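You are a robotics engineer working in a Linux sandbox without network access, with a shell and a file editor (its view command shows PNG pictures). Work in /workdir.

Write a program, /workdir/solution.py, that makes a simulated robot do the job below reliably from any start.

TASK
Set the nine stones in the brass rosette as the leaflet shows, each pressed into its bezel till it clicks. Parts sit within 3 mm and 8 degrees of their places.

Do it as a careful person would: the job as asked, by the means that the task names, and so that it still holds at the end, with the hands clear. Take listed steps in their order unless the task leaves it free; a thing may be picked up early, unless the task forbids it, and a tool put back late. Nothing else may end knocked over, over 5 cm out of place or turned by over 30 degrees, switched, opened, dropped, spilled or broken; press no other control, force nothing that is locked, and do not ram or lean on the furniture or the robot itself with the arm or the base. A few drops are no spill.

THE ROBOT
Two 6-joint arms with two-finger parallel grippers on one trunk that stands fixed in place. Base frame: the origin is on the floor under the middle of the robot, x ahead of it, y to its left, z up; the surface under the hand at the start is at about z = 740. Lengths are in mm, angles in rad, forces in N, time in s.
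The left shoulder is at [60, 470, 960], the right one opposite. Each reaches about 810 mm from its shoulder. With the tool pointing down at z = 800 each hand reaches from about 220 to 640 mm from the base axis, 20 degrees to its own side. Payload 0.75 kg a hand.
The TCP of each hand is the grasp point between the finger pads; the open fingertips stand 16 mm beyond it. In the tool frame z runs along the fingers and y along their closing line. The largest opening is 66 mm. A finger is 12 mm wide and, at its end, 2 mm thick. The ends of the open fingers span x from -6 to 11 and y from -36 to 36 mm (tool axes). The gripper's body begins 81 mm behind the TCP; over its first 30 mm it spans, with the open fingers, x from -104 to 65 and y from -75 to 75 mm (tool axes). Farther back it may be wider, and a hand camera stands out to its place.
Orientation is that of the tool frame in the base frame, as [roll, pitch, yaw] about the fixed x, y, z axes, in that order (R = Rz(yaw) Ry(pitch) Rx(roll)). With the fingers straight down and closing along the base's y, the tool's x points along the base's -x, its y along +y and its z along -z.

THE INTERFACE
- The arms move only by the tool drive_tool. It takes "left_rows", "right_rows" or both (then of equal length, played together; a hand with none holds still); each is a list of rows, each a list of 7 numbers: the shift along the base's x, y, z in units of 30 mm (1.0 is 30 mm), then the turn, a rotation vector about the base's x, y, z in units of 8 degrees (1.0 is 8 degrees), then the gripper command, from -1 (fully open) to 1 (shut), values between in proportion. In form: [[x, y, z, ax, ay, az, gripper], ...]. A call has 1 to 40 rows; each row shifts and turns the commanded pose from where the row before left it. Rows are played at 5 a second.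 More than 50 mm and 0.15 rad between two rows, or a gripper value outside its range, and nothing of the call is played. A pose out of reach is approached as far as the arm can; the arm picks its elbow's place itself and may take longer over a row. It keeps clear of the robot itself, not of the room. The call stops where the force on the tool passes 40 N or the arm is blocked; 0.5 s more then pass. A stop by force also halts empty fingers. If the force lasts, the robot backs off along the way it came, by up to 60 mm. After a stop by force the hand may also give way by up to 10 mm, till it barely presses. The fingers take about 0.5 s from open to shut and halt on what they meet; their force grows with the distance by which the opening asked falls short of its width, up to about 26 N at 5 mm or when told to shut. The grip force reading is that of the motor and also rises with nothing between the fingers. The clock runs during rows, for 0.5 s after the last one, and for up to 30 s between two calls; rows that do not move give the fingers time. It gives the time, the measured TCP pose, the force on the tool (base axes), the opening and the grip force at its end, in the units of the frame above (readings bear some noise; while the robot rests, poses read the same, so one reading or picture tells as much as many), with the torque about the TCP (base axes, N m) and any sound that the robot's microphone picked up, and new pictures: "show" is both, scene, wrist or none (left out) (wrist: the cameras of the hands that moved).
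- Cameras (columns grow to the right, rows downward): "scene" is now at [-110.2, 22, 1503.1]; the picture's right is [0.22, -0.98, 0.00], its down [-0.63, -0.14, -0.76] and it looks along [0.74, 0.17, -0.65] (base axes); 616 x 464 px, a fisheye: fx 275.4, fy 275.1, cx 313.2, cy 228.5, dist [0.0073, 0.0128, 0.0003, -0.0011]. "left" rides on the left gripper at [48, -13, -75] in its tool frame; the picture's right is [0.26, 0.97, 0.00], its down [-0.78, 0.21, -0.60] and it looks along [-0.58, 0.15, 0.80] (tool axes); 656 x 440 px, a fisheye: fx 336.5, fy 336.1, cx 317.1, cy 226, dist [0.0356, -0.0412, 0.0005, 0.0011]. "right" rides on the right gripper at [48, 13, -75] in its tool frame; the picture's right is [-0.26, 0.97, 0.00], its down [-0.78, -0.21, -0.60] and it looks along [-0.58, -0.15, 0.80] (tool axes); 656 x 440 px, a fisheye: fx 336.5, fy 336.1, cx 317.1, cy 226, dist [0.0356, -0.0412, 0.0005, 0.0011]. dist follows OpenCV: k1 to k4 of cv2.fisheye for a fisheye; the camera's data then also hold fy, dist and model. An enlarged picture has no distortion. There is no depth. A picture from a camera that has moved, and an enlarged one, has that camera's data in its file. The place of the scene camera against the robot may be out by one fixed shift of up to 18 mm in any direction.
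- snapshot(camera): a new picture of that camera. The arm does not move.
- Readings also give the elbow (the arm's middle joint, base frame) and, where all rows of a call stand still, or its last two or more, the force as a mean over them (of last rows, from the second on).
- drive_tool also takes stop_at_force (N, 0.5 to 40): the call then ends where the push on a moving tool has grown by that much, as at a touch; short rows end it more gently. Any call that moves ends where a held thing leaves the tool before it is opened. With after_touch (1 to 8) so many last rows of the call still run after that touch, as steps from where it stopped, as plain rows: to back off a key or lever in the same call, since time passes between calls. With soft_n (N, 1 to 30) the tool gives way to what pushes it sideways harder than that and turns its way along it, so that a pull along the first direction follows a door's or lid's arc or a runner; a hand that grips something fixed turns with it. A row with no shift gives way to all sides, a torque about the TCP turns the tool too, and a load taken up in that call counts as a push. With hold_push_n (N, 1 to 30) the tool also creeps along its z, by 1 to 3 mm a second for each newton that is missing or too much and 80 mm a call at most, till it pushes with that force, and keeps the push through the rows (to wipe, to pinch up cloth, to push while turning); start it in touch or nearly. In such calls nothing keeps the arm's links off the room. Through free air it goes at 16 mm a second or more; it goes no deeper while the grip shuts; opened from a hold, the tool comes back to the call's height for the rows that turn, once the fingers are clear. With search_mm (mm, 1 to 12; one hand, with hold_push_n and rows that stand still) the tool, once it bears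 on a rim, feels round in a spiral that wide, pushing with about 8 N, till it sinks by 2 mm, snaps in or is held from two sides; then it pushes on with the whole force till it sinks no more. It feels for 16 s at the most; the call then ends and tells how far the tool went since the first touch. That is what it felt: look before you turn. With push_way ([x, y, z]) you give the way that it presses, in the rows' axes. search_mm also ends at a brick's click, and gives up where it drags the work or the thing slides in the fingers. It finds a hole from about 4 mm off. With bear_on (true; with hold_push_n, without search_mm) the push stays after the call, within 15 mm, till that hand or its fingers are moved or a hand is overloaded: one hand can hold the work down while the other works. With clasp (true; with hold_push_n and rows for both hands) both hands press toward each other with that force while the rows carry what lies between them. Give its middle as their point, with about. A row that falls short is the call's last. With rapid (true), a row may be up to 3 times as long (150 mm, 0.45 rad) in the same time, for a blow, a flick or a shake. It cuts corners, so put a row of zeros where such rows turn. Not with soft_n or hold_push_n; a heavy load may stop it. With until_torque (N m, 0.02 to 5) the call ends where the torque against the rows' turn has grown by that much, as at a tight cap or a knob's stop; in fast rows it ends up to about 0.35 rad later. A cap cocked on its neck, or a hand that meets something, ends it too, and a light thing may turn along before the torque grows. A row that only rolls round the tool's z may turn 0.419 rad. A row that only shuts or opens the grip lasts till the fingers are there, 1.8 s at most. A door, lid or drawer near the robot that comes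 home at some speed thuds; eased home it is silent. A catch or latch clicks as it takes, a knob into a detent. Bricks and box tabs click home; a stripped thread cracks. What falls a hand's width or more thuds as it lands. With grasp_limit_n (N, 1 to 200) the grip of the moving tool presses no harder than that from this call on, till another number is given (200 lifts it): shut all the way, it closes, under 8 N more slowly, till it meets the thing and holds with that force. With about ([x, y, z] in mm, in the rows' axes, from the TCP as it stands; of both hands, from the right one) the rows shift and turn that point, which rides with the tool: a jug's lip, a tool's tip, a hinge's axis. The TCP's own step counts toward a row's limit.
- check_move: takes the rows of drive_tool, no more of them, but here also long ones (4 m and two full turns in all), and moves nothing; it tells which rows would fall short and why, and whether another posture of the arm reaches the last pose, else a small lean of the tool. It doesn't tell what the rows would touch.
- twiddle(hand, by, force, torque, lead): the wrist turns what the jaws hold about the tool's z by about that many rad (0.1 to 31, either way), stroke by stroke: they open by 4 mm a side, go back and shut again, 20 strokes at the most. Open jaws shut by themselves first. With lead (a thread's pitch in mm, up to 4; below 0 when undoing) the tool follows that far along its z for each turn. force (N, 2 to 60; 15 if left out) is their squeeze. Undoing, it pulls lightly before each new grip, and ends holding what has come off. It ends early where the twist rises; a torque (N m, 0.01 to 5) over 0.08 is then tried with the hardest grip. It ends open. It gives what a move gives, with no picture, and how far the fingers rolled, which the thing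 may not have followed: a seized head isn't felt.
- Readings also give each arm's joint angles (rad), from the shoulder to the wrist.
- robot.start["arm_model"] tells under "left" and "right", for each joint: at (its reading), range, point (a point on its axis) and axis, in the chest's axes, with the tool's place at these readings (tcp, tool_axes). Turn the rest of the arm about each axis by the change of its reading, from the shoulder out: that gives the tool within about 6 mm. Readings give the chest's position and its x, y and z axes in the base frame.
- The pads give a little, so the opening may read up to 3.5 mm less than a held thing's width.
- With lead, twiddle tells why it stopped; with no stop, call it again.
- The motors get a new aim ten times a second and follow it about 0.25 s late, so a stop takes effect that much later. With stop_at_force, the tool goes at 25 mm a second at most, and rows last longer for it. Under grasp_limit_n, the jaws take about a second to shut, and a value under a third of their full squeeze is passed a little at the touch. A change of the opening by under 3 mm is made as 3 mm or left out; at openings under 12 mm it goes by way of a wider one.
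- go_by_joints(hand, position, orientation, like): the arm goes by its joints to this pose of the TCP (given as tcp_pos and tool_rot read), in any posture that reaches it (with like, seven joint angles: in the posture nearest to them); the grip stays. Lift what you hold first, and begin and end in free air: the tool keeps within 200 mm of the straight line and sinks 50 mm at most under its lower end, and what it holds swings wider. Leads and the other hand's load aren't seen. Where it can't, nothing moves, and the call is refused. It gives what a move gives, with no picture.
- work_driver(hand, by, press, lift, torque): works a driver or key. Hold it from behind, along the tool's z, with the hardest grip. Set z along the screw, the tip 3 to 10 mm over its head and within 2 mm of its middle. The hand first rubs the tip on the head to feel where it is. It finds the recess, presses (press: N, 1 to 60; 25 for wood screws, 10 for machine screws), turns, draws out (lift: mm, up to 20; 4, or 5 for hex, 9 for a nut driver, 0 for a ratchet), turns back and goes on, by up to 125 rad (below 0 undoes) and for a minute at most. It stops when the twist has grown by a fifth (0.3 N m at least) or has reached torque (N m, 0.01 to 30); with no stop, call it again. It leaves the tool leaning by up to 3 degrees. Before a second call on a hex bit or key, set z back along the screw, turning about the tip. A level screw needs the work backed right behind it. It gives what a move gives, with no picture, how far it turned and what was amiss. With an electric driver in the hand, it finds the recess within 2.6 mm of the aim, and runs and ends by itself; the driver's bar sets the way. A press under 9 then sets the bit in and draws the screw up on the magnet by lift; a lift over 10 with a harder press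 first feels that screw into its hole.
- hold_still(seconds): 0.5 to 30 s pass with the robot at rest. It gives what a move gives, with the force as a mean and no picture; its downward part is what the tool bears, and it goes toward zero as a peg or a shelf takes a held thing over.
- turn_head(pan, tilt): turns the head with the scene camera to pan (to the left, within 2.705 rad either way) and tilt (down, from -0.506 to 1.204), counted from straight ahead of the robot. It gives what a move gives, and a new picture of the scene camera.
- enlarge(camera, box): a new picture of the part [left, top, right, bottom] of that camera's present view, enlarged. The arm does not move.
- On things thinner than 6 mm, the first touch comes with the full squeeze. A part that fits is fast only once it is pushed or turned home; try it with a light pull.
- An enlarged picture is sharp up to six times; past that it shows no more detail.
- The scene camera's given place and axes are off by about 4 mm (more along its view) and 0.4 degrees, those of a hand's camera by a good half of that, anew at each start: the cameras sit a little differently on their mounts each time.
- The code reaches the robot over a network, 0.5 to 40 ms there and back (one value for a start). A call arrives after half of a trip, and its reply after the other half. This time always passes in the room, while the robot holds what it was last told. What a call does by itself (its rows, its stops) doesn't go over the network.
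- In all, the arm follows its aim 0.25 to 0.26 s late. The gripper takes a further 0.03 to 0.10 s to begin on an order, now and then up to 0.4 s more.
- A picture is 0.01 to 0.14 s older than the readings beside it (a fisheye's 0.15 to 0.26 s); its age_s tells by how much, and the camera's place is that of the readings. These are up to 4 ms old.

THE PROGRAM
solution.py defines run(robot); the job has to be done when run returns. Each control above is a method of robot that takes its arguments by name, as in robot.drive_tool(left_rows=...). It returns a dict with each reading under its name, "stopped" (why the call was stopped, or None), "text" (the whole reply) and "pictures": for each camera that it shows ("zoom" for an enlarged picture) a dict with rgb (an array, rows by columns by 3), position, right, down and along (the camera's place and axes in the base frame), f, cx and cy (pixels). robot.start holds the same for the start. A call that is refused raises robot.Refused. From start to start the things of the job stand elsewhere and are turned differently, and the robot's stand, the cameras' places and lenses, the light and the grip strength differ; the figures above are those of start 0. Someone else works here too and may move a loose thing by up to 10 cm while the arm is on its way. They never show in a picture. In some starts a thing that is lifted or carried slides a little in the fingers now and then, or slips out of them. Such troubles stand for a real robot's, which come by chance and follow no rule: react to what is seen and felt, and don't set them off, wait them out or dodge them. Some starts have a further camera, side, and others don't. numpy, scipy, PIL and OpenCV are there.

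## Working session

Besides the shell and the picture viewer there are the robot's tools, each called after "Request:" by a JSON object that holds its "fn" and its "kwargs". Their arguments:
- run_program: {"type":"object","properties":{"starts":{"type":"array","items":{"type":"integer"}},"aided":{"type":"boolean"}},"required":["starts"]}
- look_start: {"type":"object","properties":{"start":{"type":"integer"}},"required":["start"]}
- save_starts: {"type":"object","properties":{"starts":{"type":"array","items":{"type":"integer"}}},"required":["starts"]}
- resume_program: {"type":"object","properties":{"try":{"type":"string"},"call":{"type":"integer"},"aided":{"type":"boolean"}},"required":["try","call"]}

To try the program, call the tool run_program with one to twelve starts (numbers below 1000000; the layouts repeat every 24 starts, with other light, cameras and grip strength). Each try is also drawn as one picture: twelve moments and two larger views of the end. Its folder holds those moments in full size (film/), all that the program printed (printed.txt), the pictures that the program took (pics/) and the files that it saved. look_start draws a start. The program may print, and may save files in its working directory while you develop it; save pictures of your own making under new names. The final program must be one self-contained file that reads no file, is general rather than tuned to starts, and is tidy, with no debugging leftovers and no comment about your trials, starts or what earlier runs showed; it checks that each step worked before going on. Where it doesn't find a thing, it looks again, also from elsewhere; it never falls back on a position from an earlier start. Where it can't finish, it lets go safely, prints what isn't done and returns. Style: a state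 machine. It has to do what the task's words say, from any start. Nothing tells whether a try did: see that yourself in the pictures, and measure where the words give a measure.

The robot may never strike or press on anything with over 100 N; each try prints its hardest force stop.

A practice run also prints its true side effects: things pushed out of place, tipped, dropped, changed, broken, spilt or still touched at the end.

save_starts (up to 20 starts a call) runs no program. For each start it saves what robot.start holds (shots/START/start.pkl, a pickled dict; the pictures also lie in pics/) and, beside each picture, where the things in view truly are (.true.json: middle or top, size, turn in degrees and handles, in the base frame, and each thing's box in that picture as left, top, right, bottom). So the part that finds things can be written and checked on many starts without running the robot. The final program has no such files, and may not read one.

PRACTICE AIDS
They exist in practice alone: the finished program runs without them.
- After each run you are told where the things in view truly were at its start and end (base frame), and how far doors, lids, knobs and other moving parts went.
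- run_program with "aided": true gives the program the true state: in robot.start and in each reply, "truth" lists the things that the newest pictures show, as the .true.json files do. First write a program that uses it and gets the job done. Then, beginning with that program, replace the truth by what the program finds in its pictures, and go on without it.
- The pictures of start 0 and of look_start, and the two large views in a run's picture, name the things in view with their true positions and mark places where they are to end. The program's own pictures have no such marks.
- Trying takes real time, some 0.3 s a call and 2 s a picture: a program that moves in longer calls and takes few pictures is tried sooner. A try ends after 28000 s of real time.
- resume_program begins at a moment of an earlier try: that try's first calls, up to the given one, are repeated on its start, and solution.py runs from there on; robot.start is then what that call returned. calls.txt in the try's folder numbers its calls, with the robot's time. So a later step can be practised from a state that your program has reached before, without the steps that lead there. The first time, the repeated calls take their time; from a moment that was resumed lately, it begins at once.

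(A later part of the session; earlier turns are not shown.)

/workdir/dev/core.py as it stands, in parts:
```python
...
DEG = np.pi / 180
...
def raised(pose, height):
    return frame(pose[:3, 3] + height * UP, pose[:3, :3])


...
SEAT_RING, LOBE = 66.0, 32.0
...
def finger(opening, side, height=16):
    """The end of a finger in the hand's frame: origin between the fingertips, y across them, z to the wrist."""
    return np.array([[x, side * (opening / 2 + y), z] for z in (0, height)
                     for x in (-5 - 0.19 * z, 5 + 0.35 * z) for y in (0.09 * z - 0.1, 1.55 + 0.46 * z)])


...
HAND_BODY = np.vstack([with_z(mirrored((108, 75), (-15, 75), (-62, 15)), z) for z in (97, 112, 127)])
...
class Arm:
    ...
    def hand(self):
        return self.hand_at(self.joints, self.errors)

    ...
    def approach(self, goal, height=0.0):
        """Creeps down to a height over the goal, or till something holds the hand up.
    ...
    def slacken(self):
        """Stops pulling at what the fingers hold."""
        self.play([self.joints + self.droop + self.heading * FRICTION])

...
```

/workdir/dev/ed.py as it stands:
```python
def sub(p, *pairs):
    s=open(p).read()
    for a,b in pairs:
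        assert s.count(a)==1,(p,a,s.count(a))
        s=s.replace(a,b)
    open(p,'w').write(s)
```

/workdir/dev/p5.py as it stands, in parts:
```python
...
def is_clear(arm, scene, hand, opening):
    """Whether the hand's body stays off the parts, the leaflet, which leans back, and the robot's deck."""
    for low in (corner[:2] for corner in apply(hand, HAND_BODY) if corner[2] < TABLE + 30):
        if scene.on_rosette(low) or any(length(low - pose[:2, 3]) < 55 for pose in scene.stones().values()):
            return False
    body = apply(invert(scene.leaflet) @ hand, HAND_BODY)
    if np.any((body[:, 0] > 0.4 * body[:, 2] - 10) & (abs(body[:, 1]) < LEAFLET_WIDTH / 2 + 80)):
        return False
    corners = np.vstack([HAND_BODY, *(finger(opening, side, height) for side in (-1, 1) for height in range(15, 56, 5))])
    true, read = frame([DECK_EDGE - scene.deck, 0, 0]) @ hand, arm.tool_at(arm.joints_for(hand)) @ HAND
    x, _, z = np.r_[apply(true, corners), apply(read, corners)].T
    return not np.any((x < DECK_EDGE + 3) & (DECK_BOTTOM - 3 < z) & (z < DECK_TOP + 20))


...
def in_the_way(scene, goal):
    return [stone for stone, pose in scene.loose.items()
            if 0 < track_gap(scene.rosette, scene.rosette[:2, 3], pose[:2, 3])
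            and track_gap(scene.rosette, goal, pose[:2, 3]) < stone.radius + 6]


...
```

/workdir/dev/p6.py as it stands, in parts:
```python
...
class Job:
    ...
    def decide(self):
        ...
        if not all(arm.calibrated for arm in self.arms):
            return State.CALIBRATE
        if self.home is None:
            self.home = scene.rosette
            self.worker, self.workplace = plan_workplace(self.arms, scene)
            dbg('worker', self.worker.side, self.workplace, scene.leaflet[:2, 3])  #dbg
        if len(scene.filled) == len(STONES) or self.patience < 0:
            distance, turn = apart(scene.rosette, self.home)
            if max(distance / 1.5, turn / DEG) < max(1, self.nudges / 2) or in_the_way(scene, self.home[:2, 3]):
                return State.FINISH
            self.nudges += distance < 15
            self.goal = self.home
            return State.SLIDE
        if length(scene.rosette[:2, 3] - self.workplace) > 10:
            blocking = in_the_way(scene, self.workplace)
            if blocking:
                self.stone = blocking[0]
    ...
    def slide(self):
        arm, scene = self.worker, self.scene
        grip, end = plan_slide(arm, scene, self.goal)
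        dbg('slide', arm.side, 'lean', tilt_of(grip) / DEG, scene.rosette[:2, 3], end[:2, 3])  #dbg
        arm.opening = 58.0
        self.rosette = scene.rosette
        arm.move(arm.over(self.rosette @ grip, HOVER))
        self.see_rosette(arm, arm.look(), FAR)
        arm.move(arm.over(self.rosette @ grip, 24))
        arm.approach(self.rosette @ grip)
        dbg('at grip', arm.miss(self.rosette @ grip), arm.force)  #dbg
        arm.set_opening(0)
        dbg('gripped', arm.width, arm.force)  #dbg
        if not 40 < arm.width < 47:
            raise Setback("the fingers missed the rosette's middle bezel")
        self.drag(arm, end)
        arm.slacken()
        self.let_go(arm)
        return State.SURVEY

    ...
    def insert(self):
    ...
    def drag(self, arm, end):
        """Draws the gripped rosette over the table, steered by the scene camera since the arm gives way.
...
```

```bash
cd /workdir && python3 - <<'EOF'
import sys; sys.path.insert(0,'dev')
from ed import sub
sub('dev/p6.py',
('''        self.drag(arm, end)
        arm.slacken()
''','''        level = arm.hand[2, 3] + 4
        try:
            self.drag(arm, end)
        finally:    # a hand that has lifted the rosette sets it down before it lets go
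            arm.slacken()
            arm.approach(raised(arm.hand, level - arm.hand[2, 3]))
'''),
('''            if max(distance / 1.5, turn / DEG) < max(1, self.nudges / 2) or in_the_way(scene, self.home[:2, 3]):''',
 '''            if distance + SEAT_RING * turn < max(2.4, 0.7 * self.nudges) or in_the_way(scene, self.home[:2, 3]):'''))
sub('dev/p5.py',
('''    corners = np.vstack([HAND_BODY, *(finger(opening, side, height) for side in (-1, 1) for height in range(15, 56, 5))])''',
 '''    corners = np.vstack([HAND_BODY, *(finger(opening, side, z) for side in (-1, 1) for z in range(15, 56, 5))])'''))
EOF
f() { awk -v a=$2 -v b=$3 '$1>=a && $1<=b' runs/040_start$1/dbg.txt | grep -v "$4" | cut -c1-125; echo; }; f 79 665 682 "creep\|learn\|fallen"; f 65 428 442 "learn\|fallen"; f 79 515 549 "creep\|learn\|rosette"; python3 dev/show.py 040_start63 574; cp pics/show.png pics/a.png;  python3 dev/show.py 040_start79 668 670 680
```

```text
666   stone 0.66 211 [ 0.47  0.52 -1.23  0.06 -0.1  -0.53] 0
668   stone 0.63 192 [-0.55  2.3  -1.13  0.14 -0.01 -2.03] 0
678 at grip [ 0.96 -0.15  0.84] [ 1.8 -1.2  0.9]
679 gripped 18.80 of 22.62 [-1.09  0.85  2.04]
680   first 0.53 [-1.17  1.05  1.74  0.01  0.03 22.94]

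430 == DECIDE onyx hexagon
430 == SHIFT lapis oval
430 shift right 14.00 [ 570. -315.]
430 take right risk 0.04 width 19.92 q [ 0.38  1.16  0.64  0.1   1.11 -0.49]
432   stone 0.95 176 [-0.35  1.17  0.17  0.01 -0.    2.22] 0
434   stone 0.93 170 [-0.25 -0.07  0.34  0.01 -0.01 -0.66] 0
435    creep 16.9 way [-0.44 -0.23 -3.5 ] off [3.53 0.08] F [2.5 0.5 2.4]
436    creep 12.8 way [-0.94 -0.08 -3.5 ] off [2.66 0.36] F [0.5 0.9 1.8]
437    creep 7.3 way [-0.9  -0.32 -3.5 ] off [0.62 0.38] F [3.6 1.  1.2]
438    creep 6.9 way [-0.   -0.34 -2.44] off [1.54 0.3 ] F [2.6 0.5 1. ]
439    creep 5.5 way [-0.73 -0.27 -2.3 ] off [1.84 0.19] F [1.3 0.2 1.8]
440    creep -3.3 way [-1.01 -0.17 -1.84] off [-2.53  0.41] F [4.5 2.  0. ]
440 at grip [2.48 0.64 3.29] [4.5 2.  0. ]
441 gripped 18.50 of 19.92 [ 0.03 -0.2   2.07]
442   first 0.90 [ 0.79  1.06 -0.14 -0.01  0.01 -3.51]

516 OFFSET [-1.01  0.56  5.89 -0.06  0.41 -0.5 ] overhang 1.20 [-0.4 -1.2  2.4]
525   held 0.84 [-0.02  0.   -0.    0.01  0.   -0.13] 16.50
529 OFFSET [ 0.87  0.65  6.11 -0.01  0.74  0.3 ] overhang 1.12 [-0.1  0.2  1.7]
537   held 0.81 [ 0.01  0.02 -0.01  0.01  0.01 -0.19] 16.50
541 OFFSET [0.08 0.17 6.57 0.12 0.08 0.14] overhang 0.21 [ 0.7 -0.1  1.9]
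546 BLIND [-0.64  0.07  1.46  0.15  0.31  0.15] overhang 0.46 [-0.8  0.6  6.5]
548 OFFSET [-0.7   0.21  1.39  0.16  0.4   0.12] overhang 0.60 [-0.18  0.39  6.25]
```

```bash
cd /workdir && cat dev/mk.sh && wc -l dev/p*.py && diff -r dev dev_bak040 | head -100
```

```text
#!/bin/bash
cd /workdir; cat dev/p[0-9].py dev/hook.py > dev/core.py
if [ "$1" == "final" ]; then cat dev/p[0-9].py | grep -v '#dbg$' > solution.py; else cat dev/core.py $1 > solution.py; fi
  331 dev/p1.py
  355 dev/p2.py
  287 dev/p3.py
  163 dev/p4.py
  217 dev/p5.py
  416 dev/p6.py
   28 dev/pl.py
   30 dev/pl2.py
   24 dev/pl3.py
   29 dev/plansim.py
   14 dev/plot.py
 1894 total
Only in dev: cal.py
Only in dev: col.py
Only in dev: core.py
Only in dev: dk.py
Only in dev: e1.py
Only in dev: e2.py
Only in dev: e3.py
Only in dev: e4.py
Only in dev: e5.py
Only in dev: e6.py
Only in dev: e7.py
Only in dev: e8.py
Only in dev: ed.py
Only in dev: final_023.py
Only in dev: fits2.pkl
Only in dev: g0.py
Only in dev: gs.py
Only in dev: hook.py
Only in dev: hz.py
Only in dev: hz2.py
Only in dev: ins.py
Only in dev: layouts.pkl
Only in dev: lib0.py
Only in dev: lint.py
Only in dev: load.py
Only in dev: m1.py
Only in dev: m2.py
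Only in dev: mk.sh
Only in dev: mont.py
Only in dev: moves.py
Only in dev: ob.py
Only in dev: ortho.py
diff -r dev/p5.py dev_bak040/p5.py
27c27
<     corners = np.vstack([HAND_BODY, *(finger(opening, side, z) for side in (-1, 1) for z in range(15, 56, 5))])
---
>     corners = np.vstack([HAND_BODY, *(finger(opening, side, height) for side in (-1, 1) for height in range(15, 56, 5))])
diff -r dev/p6.py dev_bak040/p6.py
100c100
<             if distance + SEAT_RING * turn < max(2.4, 0.7 * self.nudges) or in_the_way(scene, self.home[:2, 3]):
---
>             if max(distance / 1.5, turn / DEG) < max(1, self.nudges / 2) or in_the_way(scene, self.home[:2, 3]):
156,161c156,157
<         level = arm.hand[2, 3] + 4
<         try:
<             self.drag(arm, end)
<         finally:    # a hand that has lifted the rosette sets it down before it lets go
<             arm.slacken()
<             arm.approach(raised(arm.hand, level - arm.hand[2, 3]))
---
>         self.drag(arm, end)
>         arm.slacken()
Only in dev: pl.py
Only in dev: pl2.py
Only in dev: pl3.py
Only in dev: plansim.py
Only in dev: plot.py
Only in dev: risk.py
Only in dev: s1.py
Only in dev: sb.py
Only in dev: show.py
Only in dev: sim.py
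Only in dev: sim2.py
Only in dev: sl.py
Only in dev: stats.py
Only in dev: story.py
Only in dev: t1.py
Only in dev: t10.py
Only in dev: t11.py
Only in dev: t12.py
Only in dev: t13.py
Only in dev: t14.py
Only in dev: t15.py
Only in dev: t16.py
Only in dev: t17.py
Only in dev: t18.py
Only in dev: t19.py
Only in dev: t2.py
Only in dev: t20.py
Only in dev: t3.py
Only in dev: t4.py
Only in dev: t5.py
Only in dev: t6.py
Only in dev: t7.py
Only in dev: t8.py
Only in dev: t9.py
Only in dev: tp.py
Only in dev: tq.py
Only in dev: tq2.py
Only in dev: tr.py
```

```bash
cd /workdir && cat dev/p1.py
```

```text
"""Sets the nine stones of the wall charm into its brass rosette, in the leaflet's order.

The rosette lies too far out for a hand to come straight down on every bezel.  So one arm slides
it closer, sets the stones and slides it back; the other arm passes over the stones on its side.
Things are located by fitting their edges to the pictures, and the same fits calibrate the arms.

Lengths are in mm, angles in rad, forces in N.  A frame is a 4 x 4 matrix.  The world is the base
frame as the scene camera sees it, with the table top at TABLE.
"""
import re
from dataclasses import dataclass, replace
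from enum import Enum, auto
from functools import cached_property
from itertools import cycle

import cv2
import numpy as np
from scipy.optimize import least_squares
from scipy.spatial.transform import Rotation

DEG = np.pi / 180
TABLE = 740.0
DECK_EDGE, DECK_BOTTOM, DECK_TOP = 175.0, 770.0, 835.0  # the slab that bears the arms juts over the table to this x
UP = np.array([0.0, 0.0, 1.0])


# ---------------------------------------------------------------- geometry

def frame(position=(0, 0, 0), axes=np.eye(3)):
    result = np.eye(4)
    result[:3, :3], result[:3, 3] = axes, position
    return result


def invert(pose):
    return frame(-pose[:3, :3].T @ pose[:3, 3], pose[:3, :3].T)


def apply(pose, points):
    return np.asarray(points, float) @ pose[:3, :3].T + pose[:3, 3]


def from_vector(vector):
    """The frame with this shift and rotation vector."""
    return frame(vector[:3], Rotation.from_rotvec(vector[3:]).as_matrix())


def to_vector(pose):
    return np.r_[pose[:3, 3], Rotation.from_matrix(pose[:3, :3]).as_rotvec()]


def about_z(angle):
    c, s = np.cos(angle), np.sin(angle)
    return np.array([[c, -s, 0], [s, c, 0], [0, 0, 1]])


def about_y(angle):
    c, s = np.cos(angle), np.sin(angle)
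    return np.array([[c, 0, s], [0, 1, 0], [-s, 0, c]])


def turned(angle):
    return frame(axes=about_z(angle))


def on_table(spot, yaw=0.0):
    return frame([spot[0], spot[1], TABLE], about_z(yaw))


def raised(pose, height):
    return frame(pose[:3, 3] + height * UP, pose[:3, :3])


def yaw_of(pose):
    return np.arctan2(pose[1, 0] - pose[0, 1], pose[0, 0] + pose[1, 1])


def tilt_of(pose):
    return np.arccos(np.clip(pose[2, 2], -1, 1))


def wrap(angle, period=2 * np.pi):
    return (angle + period / 2) % period - period / 2


def length(vectors):
    return np.linalg.norm(vectors, axis=-1)


def with_z(points, z):
    points = np.asarray(points, float)
    return np.concatenate([points, np.broadcast_to(z, points.shape[:-1])[..., None]], -1)


def off_segment(points, start, end):
    """Distances of points from the stretch between start and end."""
    way = end - start
    share = np.clip((points - start) @ way / max(way @ way, 1e-9), 0, 1)
    return length(points - start - share[..., None] * way)


def ellipse(a, b, corners, phase=0.0):
    angles = np.arange(corners) * 2 * np.pi / corners + phase
    return np.c_[a * np.cos(angles), b * np.sin(angles)]


def mirrored(*half):
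    half = np.array(half, float)
    return np.r_[half, (half * [1, -1])[::-1][half[::-1, 1] != 0]]


def side_normals(polygon):
    sides = np.roll(polygon, -1, 0) - polygon
    return sides[:, ::-1] * [1, -1] / np.maximum(length(sides), 1e-9)[:, None]


def grown(polygon, margin):
    after = side_normals(polygon)
    before = np.roll(after, 1, 0)
    return polygon + margin * (after + before) / (1 + np.sum(after * before, 1))[:, None]


def divide(polygon, step):
    """Evenly spread places on a polygon: the side of each, and its share of that side."""
    sides = length(np.roll(polygon, -1, 0) - polygon)
    ends = np.cumsum(sides)
    along = np.arange(step / 2, ends[-1], step)
    side = np.searchsorted(ends, along)
    return side, (1 - (ends[side] - along) / sides[side])[:, None]


def between(corners, side, share):
    return corners[side] * (1 - share) + np.roll(corners, -1, 0)[side] * share


# ---------------------------------------------------------------- the parts

GIRDLE, CROWN = 12.0, 17.0      # a stone's straight wall ends at GIRDLE, its top at CROWN
TOP_SHARE = 0.61                # size of a cut stone's flat top against its outline
PLATE_TOP, RIM_TOP = 4.6, 10.0  # heights of the rosette's plate and of its bezels
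SEAT_FLOOR = 5.3                # of a stone that has clicked in
SEAT_RING, LOBE = 66.0, 32.0
ROSETTE_RADIUS = SEAT_RING + LOBE
LEAFLET_WIDTH = 420.0
GRIP_HEIGHT = 6.0               # of the fingertips over a stone's bottom


@dataclass
class Grip:
    place: np.ndarray   # of the hand in the frame of the thing held
    width: float
    risk: float         # how readily the thing turns or slides out of it


def pinches(outline, height):
    """For each closing direction, the best place for the fingertips on an upright prism."""
    rim = between(outline, *divide(outline, 0.1))

    def span(angle, across):
        local = rim @ about_z(angle)[:2, :2]
        touched = local[abs(local[:, 0] - across) < 4.5, 1]
        return touched.min(), touched.max()

    def pinch(angle, across):
        low, high = span(angle, across)
        width = high - low
        sliding = max(width - np.ptp(span(angle, across + step)) for step in (-2, 0, 2)) / 4
        turning = max(width - np.ptp(span(angle + step, across)) for step in (-0.1, 0, 0.1)) / (0.1 * width)
        place = turned(angle) @ frame([across, (low + high) / 2, height])
        return Grip(place, width, sliding + turning + 0.01 * abs(across) + 0.002 * width)

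    return [min((pinch(angle, across) for across in range(-4, 5)), key=lambda grip: grip.risk)
            for angle in np.arange(0, 360, 5) * DEG]


@dataclass(eq=False)
class Stone:
    """A stone's make.  Its frame lies in its bottom face, x pointing away from the rosette's middle.

    The shape of a toppled stone is a copy with its frame on the table under it, and `fall` in that frame.
    """
    name: str
    outline: np.ndarray
    domed: bool
    symmetry: int       # number of turns in which it fits its bezel
    bearing: float      # of its bezel from the rosette's loop, in degrees; None in the middle
    hue: float          # in degrees; None for black
    chroma: float
    fall: np.ndarray = None

    @cached_property
    def seat(self):
        if self.bearing is None:
            return frame([0, 0, SEAT_FLOOR])
        return turned(self.bearing * DEG) @ frame([SEAT_RING, 0, SEAT_FLOOR])

    @cached_property
    def own(self):
        return np.eye(4) if self.fall is None else self.fall

    @cached_property
    def corners(self):
        rings = [(1, 0), (1, GIRDLE)]
        if self.domed:
            rings += [(np.cos(a), GIRDLE + (CROWN - GIRDLE) * np.sin(a)) for a in np.array([22, 45, 68, 85]) * DEG]
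        else:
            rings += [(TOP_SHARE, CROWN)]
        return apply(self.own, np.vstack([with_z(self.outline * scale, z) for scale, z in rings]))

    @cached_property
    def radius(self):
        return length(self.corners[:, :2]).max()

    @cached_property
    def grips(self):
        return pinches(cv2.convexHull(np.float32(self.corners[:, :2]))[:, 0], GRIP_HEIGHT)

    @cached_property
    def short_grips(self):
        """A last resort for where the fingers can't get to the stone's middle."""
        return [Grip(grip.place @ frame([-7, 0, 0]), grip.width, grip.risk + 1) for grip in self.grips]

    @cached_property
    def flanks(self):
        """Outward normals of the walls on which the stone can lie."""
        normals, ahead = side_normals(self.outline), np.roll(self.outline, -1, 0)
        sides, heights = ahead - self.outline, np.sum(self.outline * normals, 1)
        steady = (np.sum(self.outline * sides, 1) < 0) & (np.sum(ahead * sides, 1) > 0)
        return normals[steady & ((length(sides) > 6) | (heights < 1.02 * heights.min()))]

    @cached_property
    def toppled(self):
        """Its shapes when it lies on its top, or on a wall with the top toward x."""
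        def lying(axes, symmetry):
            middle = axes @ (CROWN / 2 * UP)
            floor = (self.corners @ axes[2]).min()
            return replace(self, symmetry=symmetry, fall=frame(-with_z(middle[:2], floor), axes))

        return [lying(np.diag([1.0, -1.0, -1.0]), self.symmetry),
                *(lying(np.array([UP, [-y, x, 0], [-x, -y, 0]]), 1)
                  for x, y in self.flanks[:len(self.flanks) // self.symmetry])]

    @cached_property
    def on_top(self):
        return self.own[2, 2] < -0.5

    @cached_property
    def tipping_grips(self):
        """Grips on a toppled shape, each with its x away from a face onto which the stone can be tipped next."""
        grips = []
        for x, y in self.flanks if self.on_top else [(-1, 0)]:
            turn = turned(np.arctan2(y, -x))
            local = apply(invert(turn), self.corners)
            low, high = local[:, 1].min(), local[:, 1].max()
            middle = (local[local[:, 1] < low + 0.7].mean(0) + local[local[:, 1] > high - 0.7].mean(0)) / 2
            grips.append(Grip(turn @ frame(middle), high - low, 0.002 * (high - low)))
        return grips

    def overhang(self, offset):
        """How far the bottom's edge stands out over its seated outline, at this offset from the seat."""
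        moves = apply(offset, with_z(self.outline, 0))[:, :2] - self.outline
        normals = side_normals(self.outline)
        return max(np.sum(moves * normals, 1).max(), np.sum(moves * np.roll(normals, 1, 0), 1).max())


STONES = (  # in the leaflet's order
    Stone("glass eye", ellipse(18.6, 18.6, 48), True, 48, None, -99, 0.62),
    Stone("jade oblong", mirrored((8, 12.85), (6.83, 15), (-6.83, 15), (-8, 12.85)),
          False, 2, 180, 170, 0.46),
    Stone("turquoise drop", mirrored((18.15, 1.27), (0.99, 10.39), (-3.55, 10.98), (-8.18, 9.62), (-11.63, 6.61),
                                     (-13.58, 2.31)), True, 1, 0, -150, 0.7),
    Stone("onyx hexagon", ellipse(13.53, 13.53, 6, 30 * DEG), False, 6, 90, None, 0),
    Stone("lapis oval", ellipse(15, 10, 16), True, 2, 270, -106, 0.67),
    Stone("rose quartz marquise", mirrored((17.6, 0), (11.8, 5), (5.9, 8.1), (0, 9.1), (-5.9, 8.1), (-11.8, 5),
                                           (-17.6, 0)), True, 2, 135, 16, 0.25),
    Stone("carnelian square", mirrored((11, 9), (9, 11), (-9, 11), (-11, 9)), False, 4, 315, 39, 0.9),
    Stone("amethyst trapeze", mirrored((9.06, 12.99), (7.64, 14.64), (-9.73, 8.55), (-11.1, 7.01)),
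          False, 1, 45, -54, 0.45),
    Stone("citrine triangle", mirrored((14.46, 2.66), (-4.94, 13.88), (-9.5, 11.24)),
          False, 3, 225, 83, 0.64),
)
EYE, CITRINE = STONES[0], STONES[-1]


def plate_outline():
    half = np.pi / 8
    notch = SEAT_RING * np.cos(half) + np.sqrt(LOBE ** 2 - (SEAT_RING * np.sin(half)) ** 2)
    span = np.arctan2(notch * np.sin(half), notch * np.cos(half) - SEAT_RING)
    angles = np.linspace(-span, span, 13)[:-1]
    lobe = np.c_[SEAT_RING + LOBE * np.cos(angles), LOBE * np.sin(angles)]
    return np.vstack([lobe @ about_z(2 * half * k)[:2, :2].T for k in range(8)])


PLATE = plate_outline()


def rosette_edges():
    """Places where brass meets something else, in the rosette's frame (x toward its loop).

    Each has the corners of its cross-section, its outward normal, the side that the brass is on,
    and the index of the stone that hides it when set (or -1).
    """
    sections, normals, sides, owners = [], [], [], []

    def add(polygon, step, section, outward, brass, owner):
        side, share = divide(polygon, step)
        points, normal = between(polygon, side, share), side_normals(polygon)[side]
        keep = (points[:, 0] < 90) | (abs(points[:, 1]) > 13)
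        points, normal = points[keep], normal[keep]
        sections.append(np.stack([with_z(points + normal * out, z) for out, z in section], 1))
        normals.append(with_z(normal * outward, 0))
        sides.append(np.full(len(points), brass))
        owners.append(np.full(len(points), owner))

    rim = [(-0.98, RIM_TOP - 1.9), (-0.38, RIM_TOP), (0.83, RIM_TOP), (1.09, RIM_TOP - 1.13)]
    for index, stone in enumerate(STONES):
        inner = ellipse(19.03, 19.03, 16) if stone is EYE else stone.outline
        line = apply(stone.seat, with_z(grown(inner, 1.7), 0))[:, :2]
        add(line, 2.0, rim, 1, 1, -1)
        add(line, 2.0, rim, -1, 1, index)
    add(PLATE, 3.0, [(0, PLATE_TOP), (0, 0.8)] * 2, 1, -1, -1)
    return [np.concatenate(part) for part in (sections, normals, sides, owners)]


EDGE_SECTIONS, EDGE_NORMALS, EDGE_BRASS, EDGE_OWNERS = rosette_edges()


def finger(opening, side, height=16):
    """The end of a finger in the hand's frame: origin between the fingertips, y across them, z to the wrist."""
    return np.array([[x, side * (opening / 2 + y), z] for z in (0, height)
                     for x in (-5 - 0.19 * z, 5 + 0.35 * z) for y in (0.09 * z - 0.1, 1.55 + 0.46 * z)])
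```

```bash
cd /workdir && cat dev/p2.py
```

```text
# ---------------------------------------------------------------- vision

CHROMA_AXES = np.array([[1, -1, 0], [1, 1, -2]]) / np.sqrt([[2], [6]])
AREA_X, AREA_Y = np.arange(150, 780.0, 2), np.arange(-520, 520.0, 2)    # of the table, where things are sought
AREA = with_z(np.stack(np.meshgrid(AREA_X, AREA_Y), -1), TABLE)

# How far a thing may be from where it is expected, along and about its axes.
FAR = (20, 20, 20, 0.05, 0.05, 0.1)
NEAR = (5, 5, 2, 0.002, 0.002, 0.01)
CLOSE = (2, 2, 2, 0.001, 0.001, 0.003)
FLAT = (20, 20, 0.1, 1e-4, 1e-4, 0.1)
STANDING = (20, 20, 1, 0.002, 0.002, 1)
ASKEW = (20, 20, 1, 0.2, 0.2, 1)
PINCHED = (3, 3, 2, 0.001, 0.001, 0.3)
GRIPPED = (3, 3, 0.03, 0.001, 0.001, 0.3)


def ramp(values, low, high):
    return np.clip((values - low) / (high - low), 0, 1).astype(np.float32)


def sample(image, pixels, outside=0):
    pixels = pixels.astype(np.float32)
    return cv2.remap(image, pixels[..., 0], pixels[..., 1], cv2.INTER_LINEAR,
                     borderMode=cv2.BORDER_CONSTANT, borderValue=outside)


def blur(image, sigma):
    return cv2.GaussianBlur(image, (0, 0), sigma)


def camera_of(picture):
    axes = np.array([picture["right"], picture["down"], picture["along"]]).T
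    return frame(picture["position"], Rotation.from_matrix(axes).as_matrix())


class View:
    """An enlarged picture, with the place of its camera in the world."""

    def __init__(self, picture, camera):
        self.camera = camera
        self.focal = picture["f"]
        self.middle = np.array([picture["cx"], picture["cy"]])
        self.raw = blur(picture["rgb"].astype(np.float32), 0.7)
        some = self.raw[::4, ::4].reshape(-1, 3)
        grey = some[(length(np.log(some + 10) @ CHROMA_AXES.T) < 0.35) & (some.min(1) > 55) & (some.max(1) < 235)]
        white = np.median(grey, 0) if len(grey) > 300 else np.full(3, 128.0)
        self.rgb = self.raw * (white.mean() / white).astype(np.float32)
        logs = np.log(self.rgb + 10)
        self.chroma = logs @ CHROMA_AXES.T.astype(np.float32)
        self.light = logs.mean(2) - np.float32(np.log(white.mean() + 10))

    @cached_property
    def brass(self):
        red, green, blue = self.rgb.transpose(2, 0, 1)
        yellow = (np.minimum(red, 1.3 * green) - blue) / (red + 12)
        return np.maximum(ramp(yellow, 0, 0.5), ramp(self.raw[..., :2].min(2), 225, 250))

    @cached_property
    def black(self):
        """Where the gripper is in the way."""
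        dark = ((self.light < -0.6) & (self.brass < 0.4)).astype(np.uint8)
        return cv2.dilate(cv2.morphologyEx(dark, cv2.MORPH_OPEN, np.ones((9, 9))), np.ones((7, 7)))

    @cached_property
    def ridges(self):
        """Sharp edges, as vectors at twice the angle of their normals."""
        across, down = (cv2.Sobel(self.raw, cv2.CV_32F, *order) / 8 for order in ((1, 0), (0, 1)))
        doubled = np.stack([np.sum(across ** 2 - down ** 2, 2), np.sum(2 * across * down, 2)], -1)
        size = length(doubled) + 1e-6
        contrast = np.sqrt(size) / (length(self.raw) + 30)
        return doubled * (ramp(contrast - blur(contrast, 3), 0.002, 0.015) / size)[..., None]

    def likeness(self, stone):
        """How much each pixel has the stone's colour, from 0 to 1."""
        strength = length(self.chroma)
        if stone.hue is None:
            return ramp(self.light, -0.45, -0.85) * ramp(strength, 0.35, 0.2)
        hue = np.arctan2(self.chroma[..., 1], self.chroma[..., 0])
        return (ramp(abs(wrap(hue - stone.hue * DEG)), 36 * DEG, 18 * DEG)
                * ramp(strength, 0.25 * stone.chroma, 0.55 * stone.chroma)
                * ramp(strength, 3.0 * stone.chroma, 2.2 * stone.chroma))

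    def pixels(self, pose, points):
        local = apply(invert(self.camera) @ pose, points)
        return self.middle + self.focal * local[..., :2] / np.maximum(local[..., 2:], 5)

    def ray(self, pixel):
        return self.camera[:3, :3] @ np.r_[(pixel - self.middle) / self.focal, 1]

    def scale(self, pose):
        """Pixels to the mm at this frame."""
        return self.focal / max((invert(self.camera) @ pose)[2, 3], 20)

    def lowered(self, stone, drop):
        """A stone's pose moved down along the line of sight, on which a picture tells its place least well."""
        sight = apply(stone, 8 * UP) - self.camera[:3, 3]
        return frame(stone[:3, 3] - sight * drop / sight[2], stone[:3, :3])

    def cover(self, solids, margin):
        """Mask of what these convex solids, given as (frame, corners), hide."""
        mask = np.zeros(self.light.shape, np.uint8)
        for pose, corners in solids:
            hull = cv2.convexHull(np.int32(self.pixels(pose, corners)))
            cv2.fillConvexPoly(mask, hull, 1)
            cv2.polylines(mask, [hull], True, 1, int(2 * margin * self.scale(pose)) + 1)
        return mask

    def map(self, image, pose, xs, ys, z):
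        """The image as it lies on a plane of this frame; rows go with y, columns with x."""
        return sample(image, self.pixels(pose, with_z(np.stack(np.meshgrid(xs, ys), -1), z)))


@dataclass
class Fit:
    pose: np.ndarray
    share: float    # of the model's visible edges that the picture bears out
    count: int      # of those edges


def best_offsets(response, offsets):
    """Place and height of the peak in each row."""
    at = np.clip(response.argmax(1), 1, len(offsets) - 2)
    before, peak, after = (response[np.arange(len(at)), at + k] for k in (-1, 0, 1))
    fine = np.clip(0.5 * (before - after) / np.minimum(before - 2 * peak + after, -1e-6), -1, 1)
    return offsets[at] + (offsets[1] - offsets[0]) * fine, peak


def search_lines(pixels, normals, reach):
    offsets = np.linspace(-reach, reach, 2 * int(min(2 * reach, 20)) + 1)
    return offsets, pixels[:, None] + normals[:, None] * offsets[:, None]


def fit_edges(view, pose, measure, reaches, prior, spread):
    """Moves a pose till the edges that `measure` finds within each reach (in pixels) lie on the model's.

    `spread` tells how far the result may be expected from `prior`, along and about that frame's axes.
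    """
    stiffness = 1 / np.asarray(spread, float) ** 2
    for reach in reaches:
        points, normals, offsets, weights, visible = measure(pose, reach)
        goals = np.sum(view.pixels(pose, points) * normals, 1) + offsets
        tolerance = max(0.7, reach / 4)
        for loosen in (3, 1.5, 1, 1):
            to_camera = invert(view.camera) @ pose
            local = apply(to_camera, points)
            errors = np.sum(view.pixels(pose, points) * normals, 1) - goals
            pull = np.c_[normals, -np.sum(normals * local[:, :2], 1) / local[:, 2]] @ to_camera[:3, :3]
            pull *= view.focal / np.maximum(local[:, 2:], 5)
            slopes = np.c_[pull, np.cross(points, pull)]
            trust = weights * visible / (1 + (errors / tolerance / loosen) ** 2) ** 2 / tolerance ** 2
            normal_matrix = slopes.T @ (slopes * trust[:, None]) + np.diag(stiffness)
            gradient = slopes.T @ (trust * errors) + stiffness * to_vector(invert(prior) @ pose)
            pose = pose @ from_vector(-np.linalg.solve(normal_matrix, gradient))
    count = int(np.sum(visible & (weights > 0.2) & (abs(errors) < 1.2)))
    return Fit(pose, count / max(visible.sum(), 1), count)


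def outline_kernel(polygon, size, inner, outer):
    """Correlation kernel that answers to this polygon's boundary."""
    mask = np.zeros((size, size), np.uint8)
    cv2.fillPoly(mask, [np.int32((polygon + (size - 1) / 2) * 16)], 255, cv2.LINE_AA, 4)
    mask = mask.astype(np.float32) / 255
    return blur(mask, inner) - blur(mask, outer)


def best_match(image, kernel):
    """Height and place, from the image's middle, of the highest correlation."""
    scores = cv2.matchTemplate(image, kernel, cv2.TM_CCORR)
    _, peak, _, place = cv2.minMaxLoc(scores)
    return peak, np.array(place) - (np.array(scores.shape[::-1]) - 1) / 2


def search_rosette(view, guess, shift, turn, heights=(0,)):
    """The rosette's rough pose by its scalloped outline, within `shift` and `turn` of the guess."""
    contrast = (2 * view.brass - 1) * (1 - view.black)
    grid = np.arange(-110 - shift, 110 + shift + 1.0, 2)
    maps = [view.map(contrast, guess, grid, grid, PLATE_TOP + height) for height in heights]
    found = []
    for angle in np.linspace(-turn, turn, 2 * int(turn / (2 * DEG)) + 1):
        kernel = outline_kernel(PLATE @ about_z(angle)[:2, :2].T / 2, 111, 0.7, 3.5)
        for image, height in zip(maps, heights):
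            peak, place = best_match(image, kernel)
            found.append((peak, guess @ frame([*2 * place, height], about_z(angle))))
    return max(found, key=lambda match: match[0])[1]


def fit_rosette(view, guess, spread, reach, filled=(), solids=()):
    """Fits the rosette's rims and outline.  `filled` bezels hold their stones; `solids` may hide parts."""
    wanted = ~np.isin(EDGE_OWNERS, [STONES.index(stone) for stone in filled])
    sections, outward, brass_side = EDGE_SECTIONS[wanted], EDGE_NORMALS[wanted], EDGE_BRASS[wanted]
    middles = sections.mean(1)

    def measure(pose, reach):
        hidden = view.black | view.cover([*solids, *((pose @ stone.seat, stone.corners) for stone in filled)], 0.4)
        here = view.pixels(pose, middles)
        tangents = view.pixels(pose, middles + 0.1 * np.cross(UP, outward)) - here
        normals = tangents[:, ::-1] * [-1, 1] / np.maximum(length(tangents), 1e-9)[:, None]
        normals *= np.sign(np.sum((view.pixels(pose, middles + outward) - here) * normals, 1))[:, None]
        outermost = np.einsum("nkj,nj->nk", view.pixels(pose, sections), normals).argmax(1)
        points = sections[np.arange(len(sections)), outermost]
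        pixels = view.pixels(pose, points)
        offsets, lines = search_lines(pixels, normals, reach)
        step = normals[:, None] * max(1, reach / 8)
        response = (sample(view.brass, lines + step) - sample(view.brass, lines - step)) * brass_side[:, None]
        found, strength = best_offsets(response * (sample(hidden, lines, 1) == 0), offsets)
        return points, normals, found, ramp(strength, 0.12, 0.45), sample(hidden, pixels[None], 1)[0] == 0

    reaches = [max(reach * view.scale(guess) * 0.65 ** k, 2.5) for k in range(7)]
    return fit_edges(view, guess, measure, reaches, guess, spread)


def silhouette(view, pose, corners):
    """Points on the outline of a convex solid, with their outward normals in the picture."""
    pixels = view.pixels(pose, corners)
    hull = cv2.convexHull(pixels.astype(np.float32), returnPoints=False)[:, 0]
    side, share = divide(pixels[hull], max(1.5, 0.5 * view.scale(pose)))
    return between(corners[hull], side, share), side_normals(pixels[hull])[side]


def colour_steps(view, pose, points, normals, reach):
    """Offset and strength of the sharpest change of colour across each point."""
    offsets, lines = search_lines(view.pixels(pose, points), normals, reach)
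    step = normals[:, None] * max(1, reach / 8)
    outer, inner = sample(view.raw, lines + step), sample(view.raw, lines - step)
    response = length(outer - inner) / (length(outer + inner) + 60)
    found, strength = best_offsets(response * np.exp(-0.5 * (offsets / reach) ** 2), offsets)
    return found, ramp(strength, 0.01, 0.07)


def within(view, pixels):
    return np.all((pixels > 4) & (pixels < np.array(view.light.shape[::-1]) - 5), 1)


def stone_edges(view, stone, pose):
    """A stone's outline and the creases that show: round its bottom and, if it is cut, its girdle and top."""
    points, normals = silhouette(view, pose, stone.corners)
    side, share = divide(stone.outline, 0.8)
    flat, facing = between(stone.outline, side, share), side_normals(stone.outline)[side]
    walls, facets = with_z(facing, 0), with_z(facing * (CROWN - GIRDLE), (1 - TOP_SHARE) * np.sum(flat * facing, 1))
    rings = [(with_z(flat, 0), -UP, walls)]
    if not stone.domed:
        rings += [(with_z(flat, GIRDLE), walls, facets), (with_z(flat * TOP_SHARE, CROWN), facets, UP)]
    own = pose @ stone.own
    for ring, *faces in rings:
        toward = (invert(own) @ view.camera)[:3, 3] - ring
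        shown = np.all([np.sum(toward * face, 1) > 0.2 * length(toward) * length(face) for face in faces], 0)
        tangents = (view.pixels(own, ring + 0.1 * np.cross(UP, walls)) - view.pixels(own, ring))[shown]
        points = np.r_[points, apply(stone.own, ring[shown])]
        normals = np.r_[normals, tangents[:, ::-1] * [-1, 1] / length(tangents)[:, None]]
    return points, normals


def fit_stone(view, stone, guess, spread, reach):
    """Fits a stone's edges, starting within `reach` mm of them."""
    def measure(pose, reach):
        points, normals = stone_edges(view, stone, pose)
        visible = within(view, view.pixels(pose, points))
        return (points, normals, *colour_steps(view, pose, points, normals, reach), visible)

    reaches = [max(reach * view.scale(guess) * 0.7 ** k, 2.5) for k in range(6)]
    return fit_edges(view, guess, measure, reaches, guess, spread)


def stone_kernel(view, stone, pose, middle, cell, half):
    """Correlation kernel for a stone's colour and for the ridges of its edges."""
    hull = cv2.convexHull(np.float32(view.pixels(pose, stone.corners)))[:, 0]
    points, normals = stone_edges(view, stone, pose)
    places = np.clip(np.rint((view.pixels(pose, points) - middle) / cell).astype(int) + half, 0, 2 * half)
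    ridges = np.zeros((2 * half + 1, 2 * half + 1, 2), np.float32)
    ridges[places[:, 1], places[:, 0]] = np.c_[normals[:, 0] ** 2 - normals[:, 1] ** 2, 2 * normals.prod(1)]
    return np.dstack([outline_kernel((hull - middle) / cell, 2 * half + 1, 0.8, 3.0), 2.5 * blur(ridges, 1.0)])


def search_stone(view, stone, guess, shift, spread, turn=np.pi):
    """Finds a stone within `shift` mm and `turn` of the guess."""
    grain = 0.7
    cell = grain * view.scale(guess)
    likeness = view.likeness(stone)
    layers = blur(np.dstack([likeness, view.ridges * np.float32(cell / 3)]), 0.5 * cell)
    middle = view.pixels(guess, 8 * UP)
    half = int((stone.radius + 14) / grain)
    grid = np.arange(-half - int(shift / grain), half + int(shift / grain) + 1) * cell
    patch = sample(layers, middle + np.stack(np.meshgrid(grid, grid), -1))
    turn = min(turn, np.pi / stone.symmetry)
    angles = np.linspace(-turn, turn, 2 * int(turn / (5 * DEG)) + 1) if turn > 5 * DEG else np.zeros(1)
    matches = [best_match(patch, stone_kernel(view, stone, guess @ turned(angle), middle, cell, half))
               for angle in angles]
    peaks = np.array([peak for peak, _ in matches])
    eye = apply(invert(guess), view.camera[:3, 3])
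    fits = []
    for _ in range(3):
        best = peaks.argmax()
        if peaks[best] <= 0:
            break
        peaks[abs(wrap(angles - angles[best], 2 * np.pi / stone.symmetry)) < 17 * DEG] = 0
        ray = guess[:3, :3].T @ view.ray(middle + matches[best][1] * cell)
        spot = (eye + ray * (8 - eye[2]) / ray[2])[:2]
        fit = fit_stone(view, stone, guess @ frame([*spot, 0], about_z(angles[best])), spread, 2.0)
        inside = view.cover([(fit.pose, stone.corners)], 0) > 0
        if inside.any() and likeness[inside].mean() > 0.25:
            fits.append(fit)
    return max(fits, key=lambda fit: fit.share, default=Fit(guess, 0.0, 0))


def fit_fingers(view, opening):
    """Fits the ends of both fingers in a view whose camera is placed in the hand's frame."""
    def measure(pose, reach):
        points, normals = (np.concatenate(part) for part in
                           zip(*(silhouette(view, pose, finger(opening, side)) for side in (-1, 1))))
        pixels = view.pixels(pose, points)
        offsets, lines = search_lines(pixels, normals, reach)
        step = normals[:, None] * max(1, reach / 8)
        found, strength = best_offsets(sample(view.light, lines + step) - sample(view.light, lines - step), offsets)
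        return points, normals, found, ramp(strength, 0.05, 0.25), within(view, pixels) & (points[:, 2] < 15.5)

    return fit_edges(view, np.eye(4), measure, (40, 30, 20, 12, 7, 4, 3, 3), np.eye(4), (3, 3, 3, 1e-4, 1e-4, 1e-4))


def find_leaflet(view, behind):
    """The frame at the middle of the leaflet's foot, a long step from table to paper; x points behind it."""
    xs, ys = np.arange(-100, 200.0, 3), np.arange(-420, 420.0, 6)
    found = []
    for angle in np.arange(-30, 31, 2) * DEG:
        origin = on_table(behind, angle)
        light = view.map(view.light, origin, xs, ys, 0)
        step = np.clip(np.roll(light, -2, 1) - np.roll(light, 2, 1), -0.2, 0.2)
        step = cv2.blur(step, (1, int(LEAFLET_WIDTH / 6)))[:, 3:-3] - 2e-4 * xs[3:-3]
        row, column = np.unravel_index(step.argmax(), step.shape)
        found.append((step[row, column], origin @ frame([xs[3 + column], ys[row], 0])))
    return max(found, key=lambda match: match[0])[1]


def find_deck(view):
    """The x of the deck's front edge."""
    xs = DECK_EDGE + np.arange(-32, 33.0)
    light = view.map(view.light, np.eye(4), xs, np.arange(-250, 251.0, 5), DECK_TOP).mean(0)
    return xs[2 + abs(light[4:] - light[:-4]).argmax()]


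def find_blobs(view, stone, allowed):
    """Spots in the allowed part of AREA that have this stone's colour and size, the likeliest first."""
    cell = AREA_X[1] - AREA_X[0]
    likeness = view.map(blur(view.likeness(stone), 0.7), on_table((0, 0)), AREA_X, AREA_Y, 9) * allowed
    size = np.sqrt(cv2.contourArea(np.float32(stone.outline)) / np.pi) / cell
    likeness = cv2.morphologyEx(likeness, cv2.MORPH_TOPHAT, np.ones((int(5 * size) | 1, 1)))   # drops the long deck
    score = blur(likeness, 0.7 * size) - 2 * cv2.blur(likeness, (int(7 * size) | 1,) * 2)
    spots = []
    while len(spots) < 4 and score.max() > 0.1:
        row, column = np.unravel_index(score.argmax(), score.shape)
        spots.append(AREA[row, column, :2])
        cv2.circle(score, (int(column), int(row)), int(28 / cell), 0, -1)
    return spots
```

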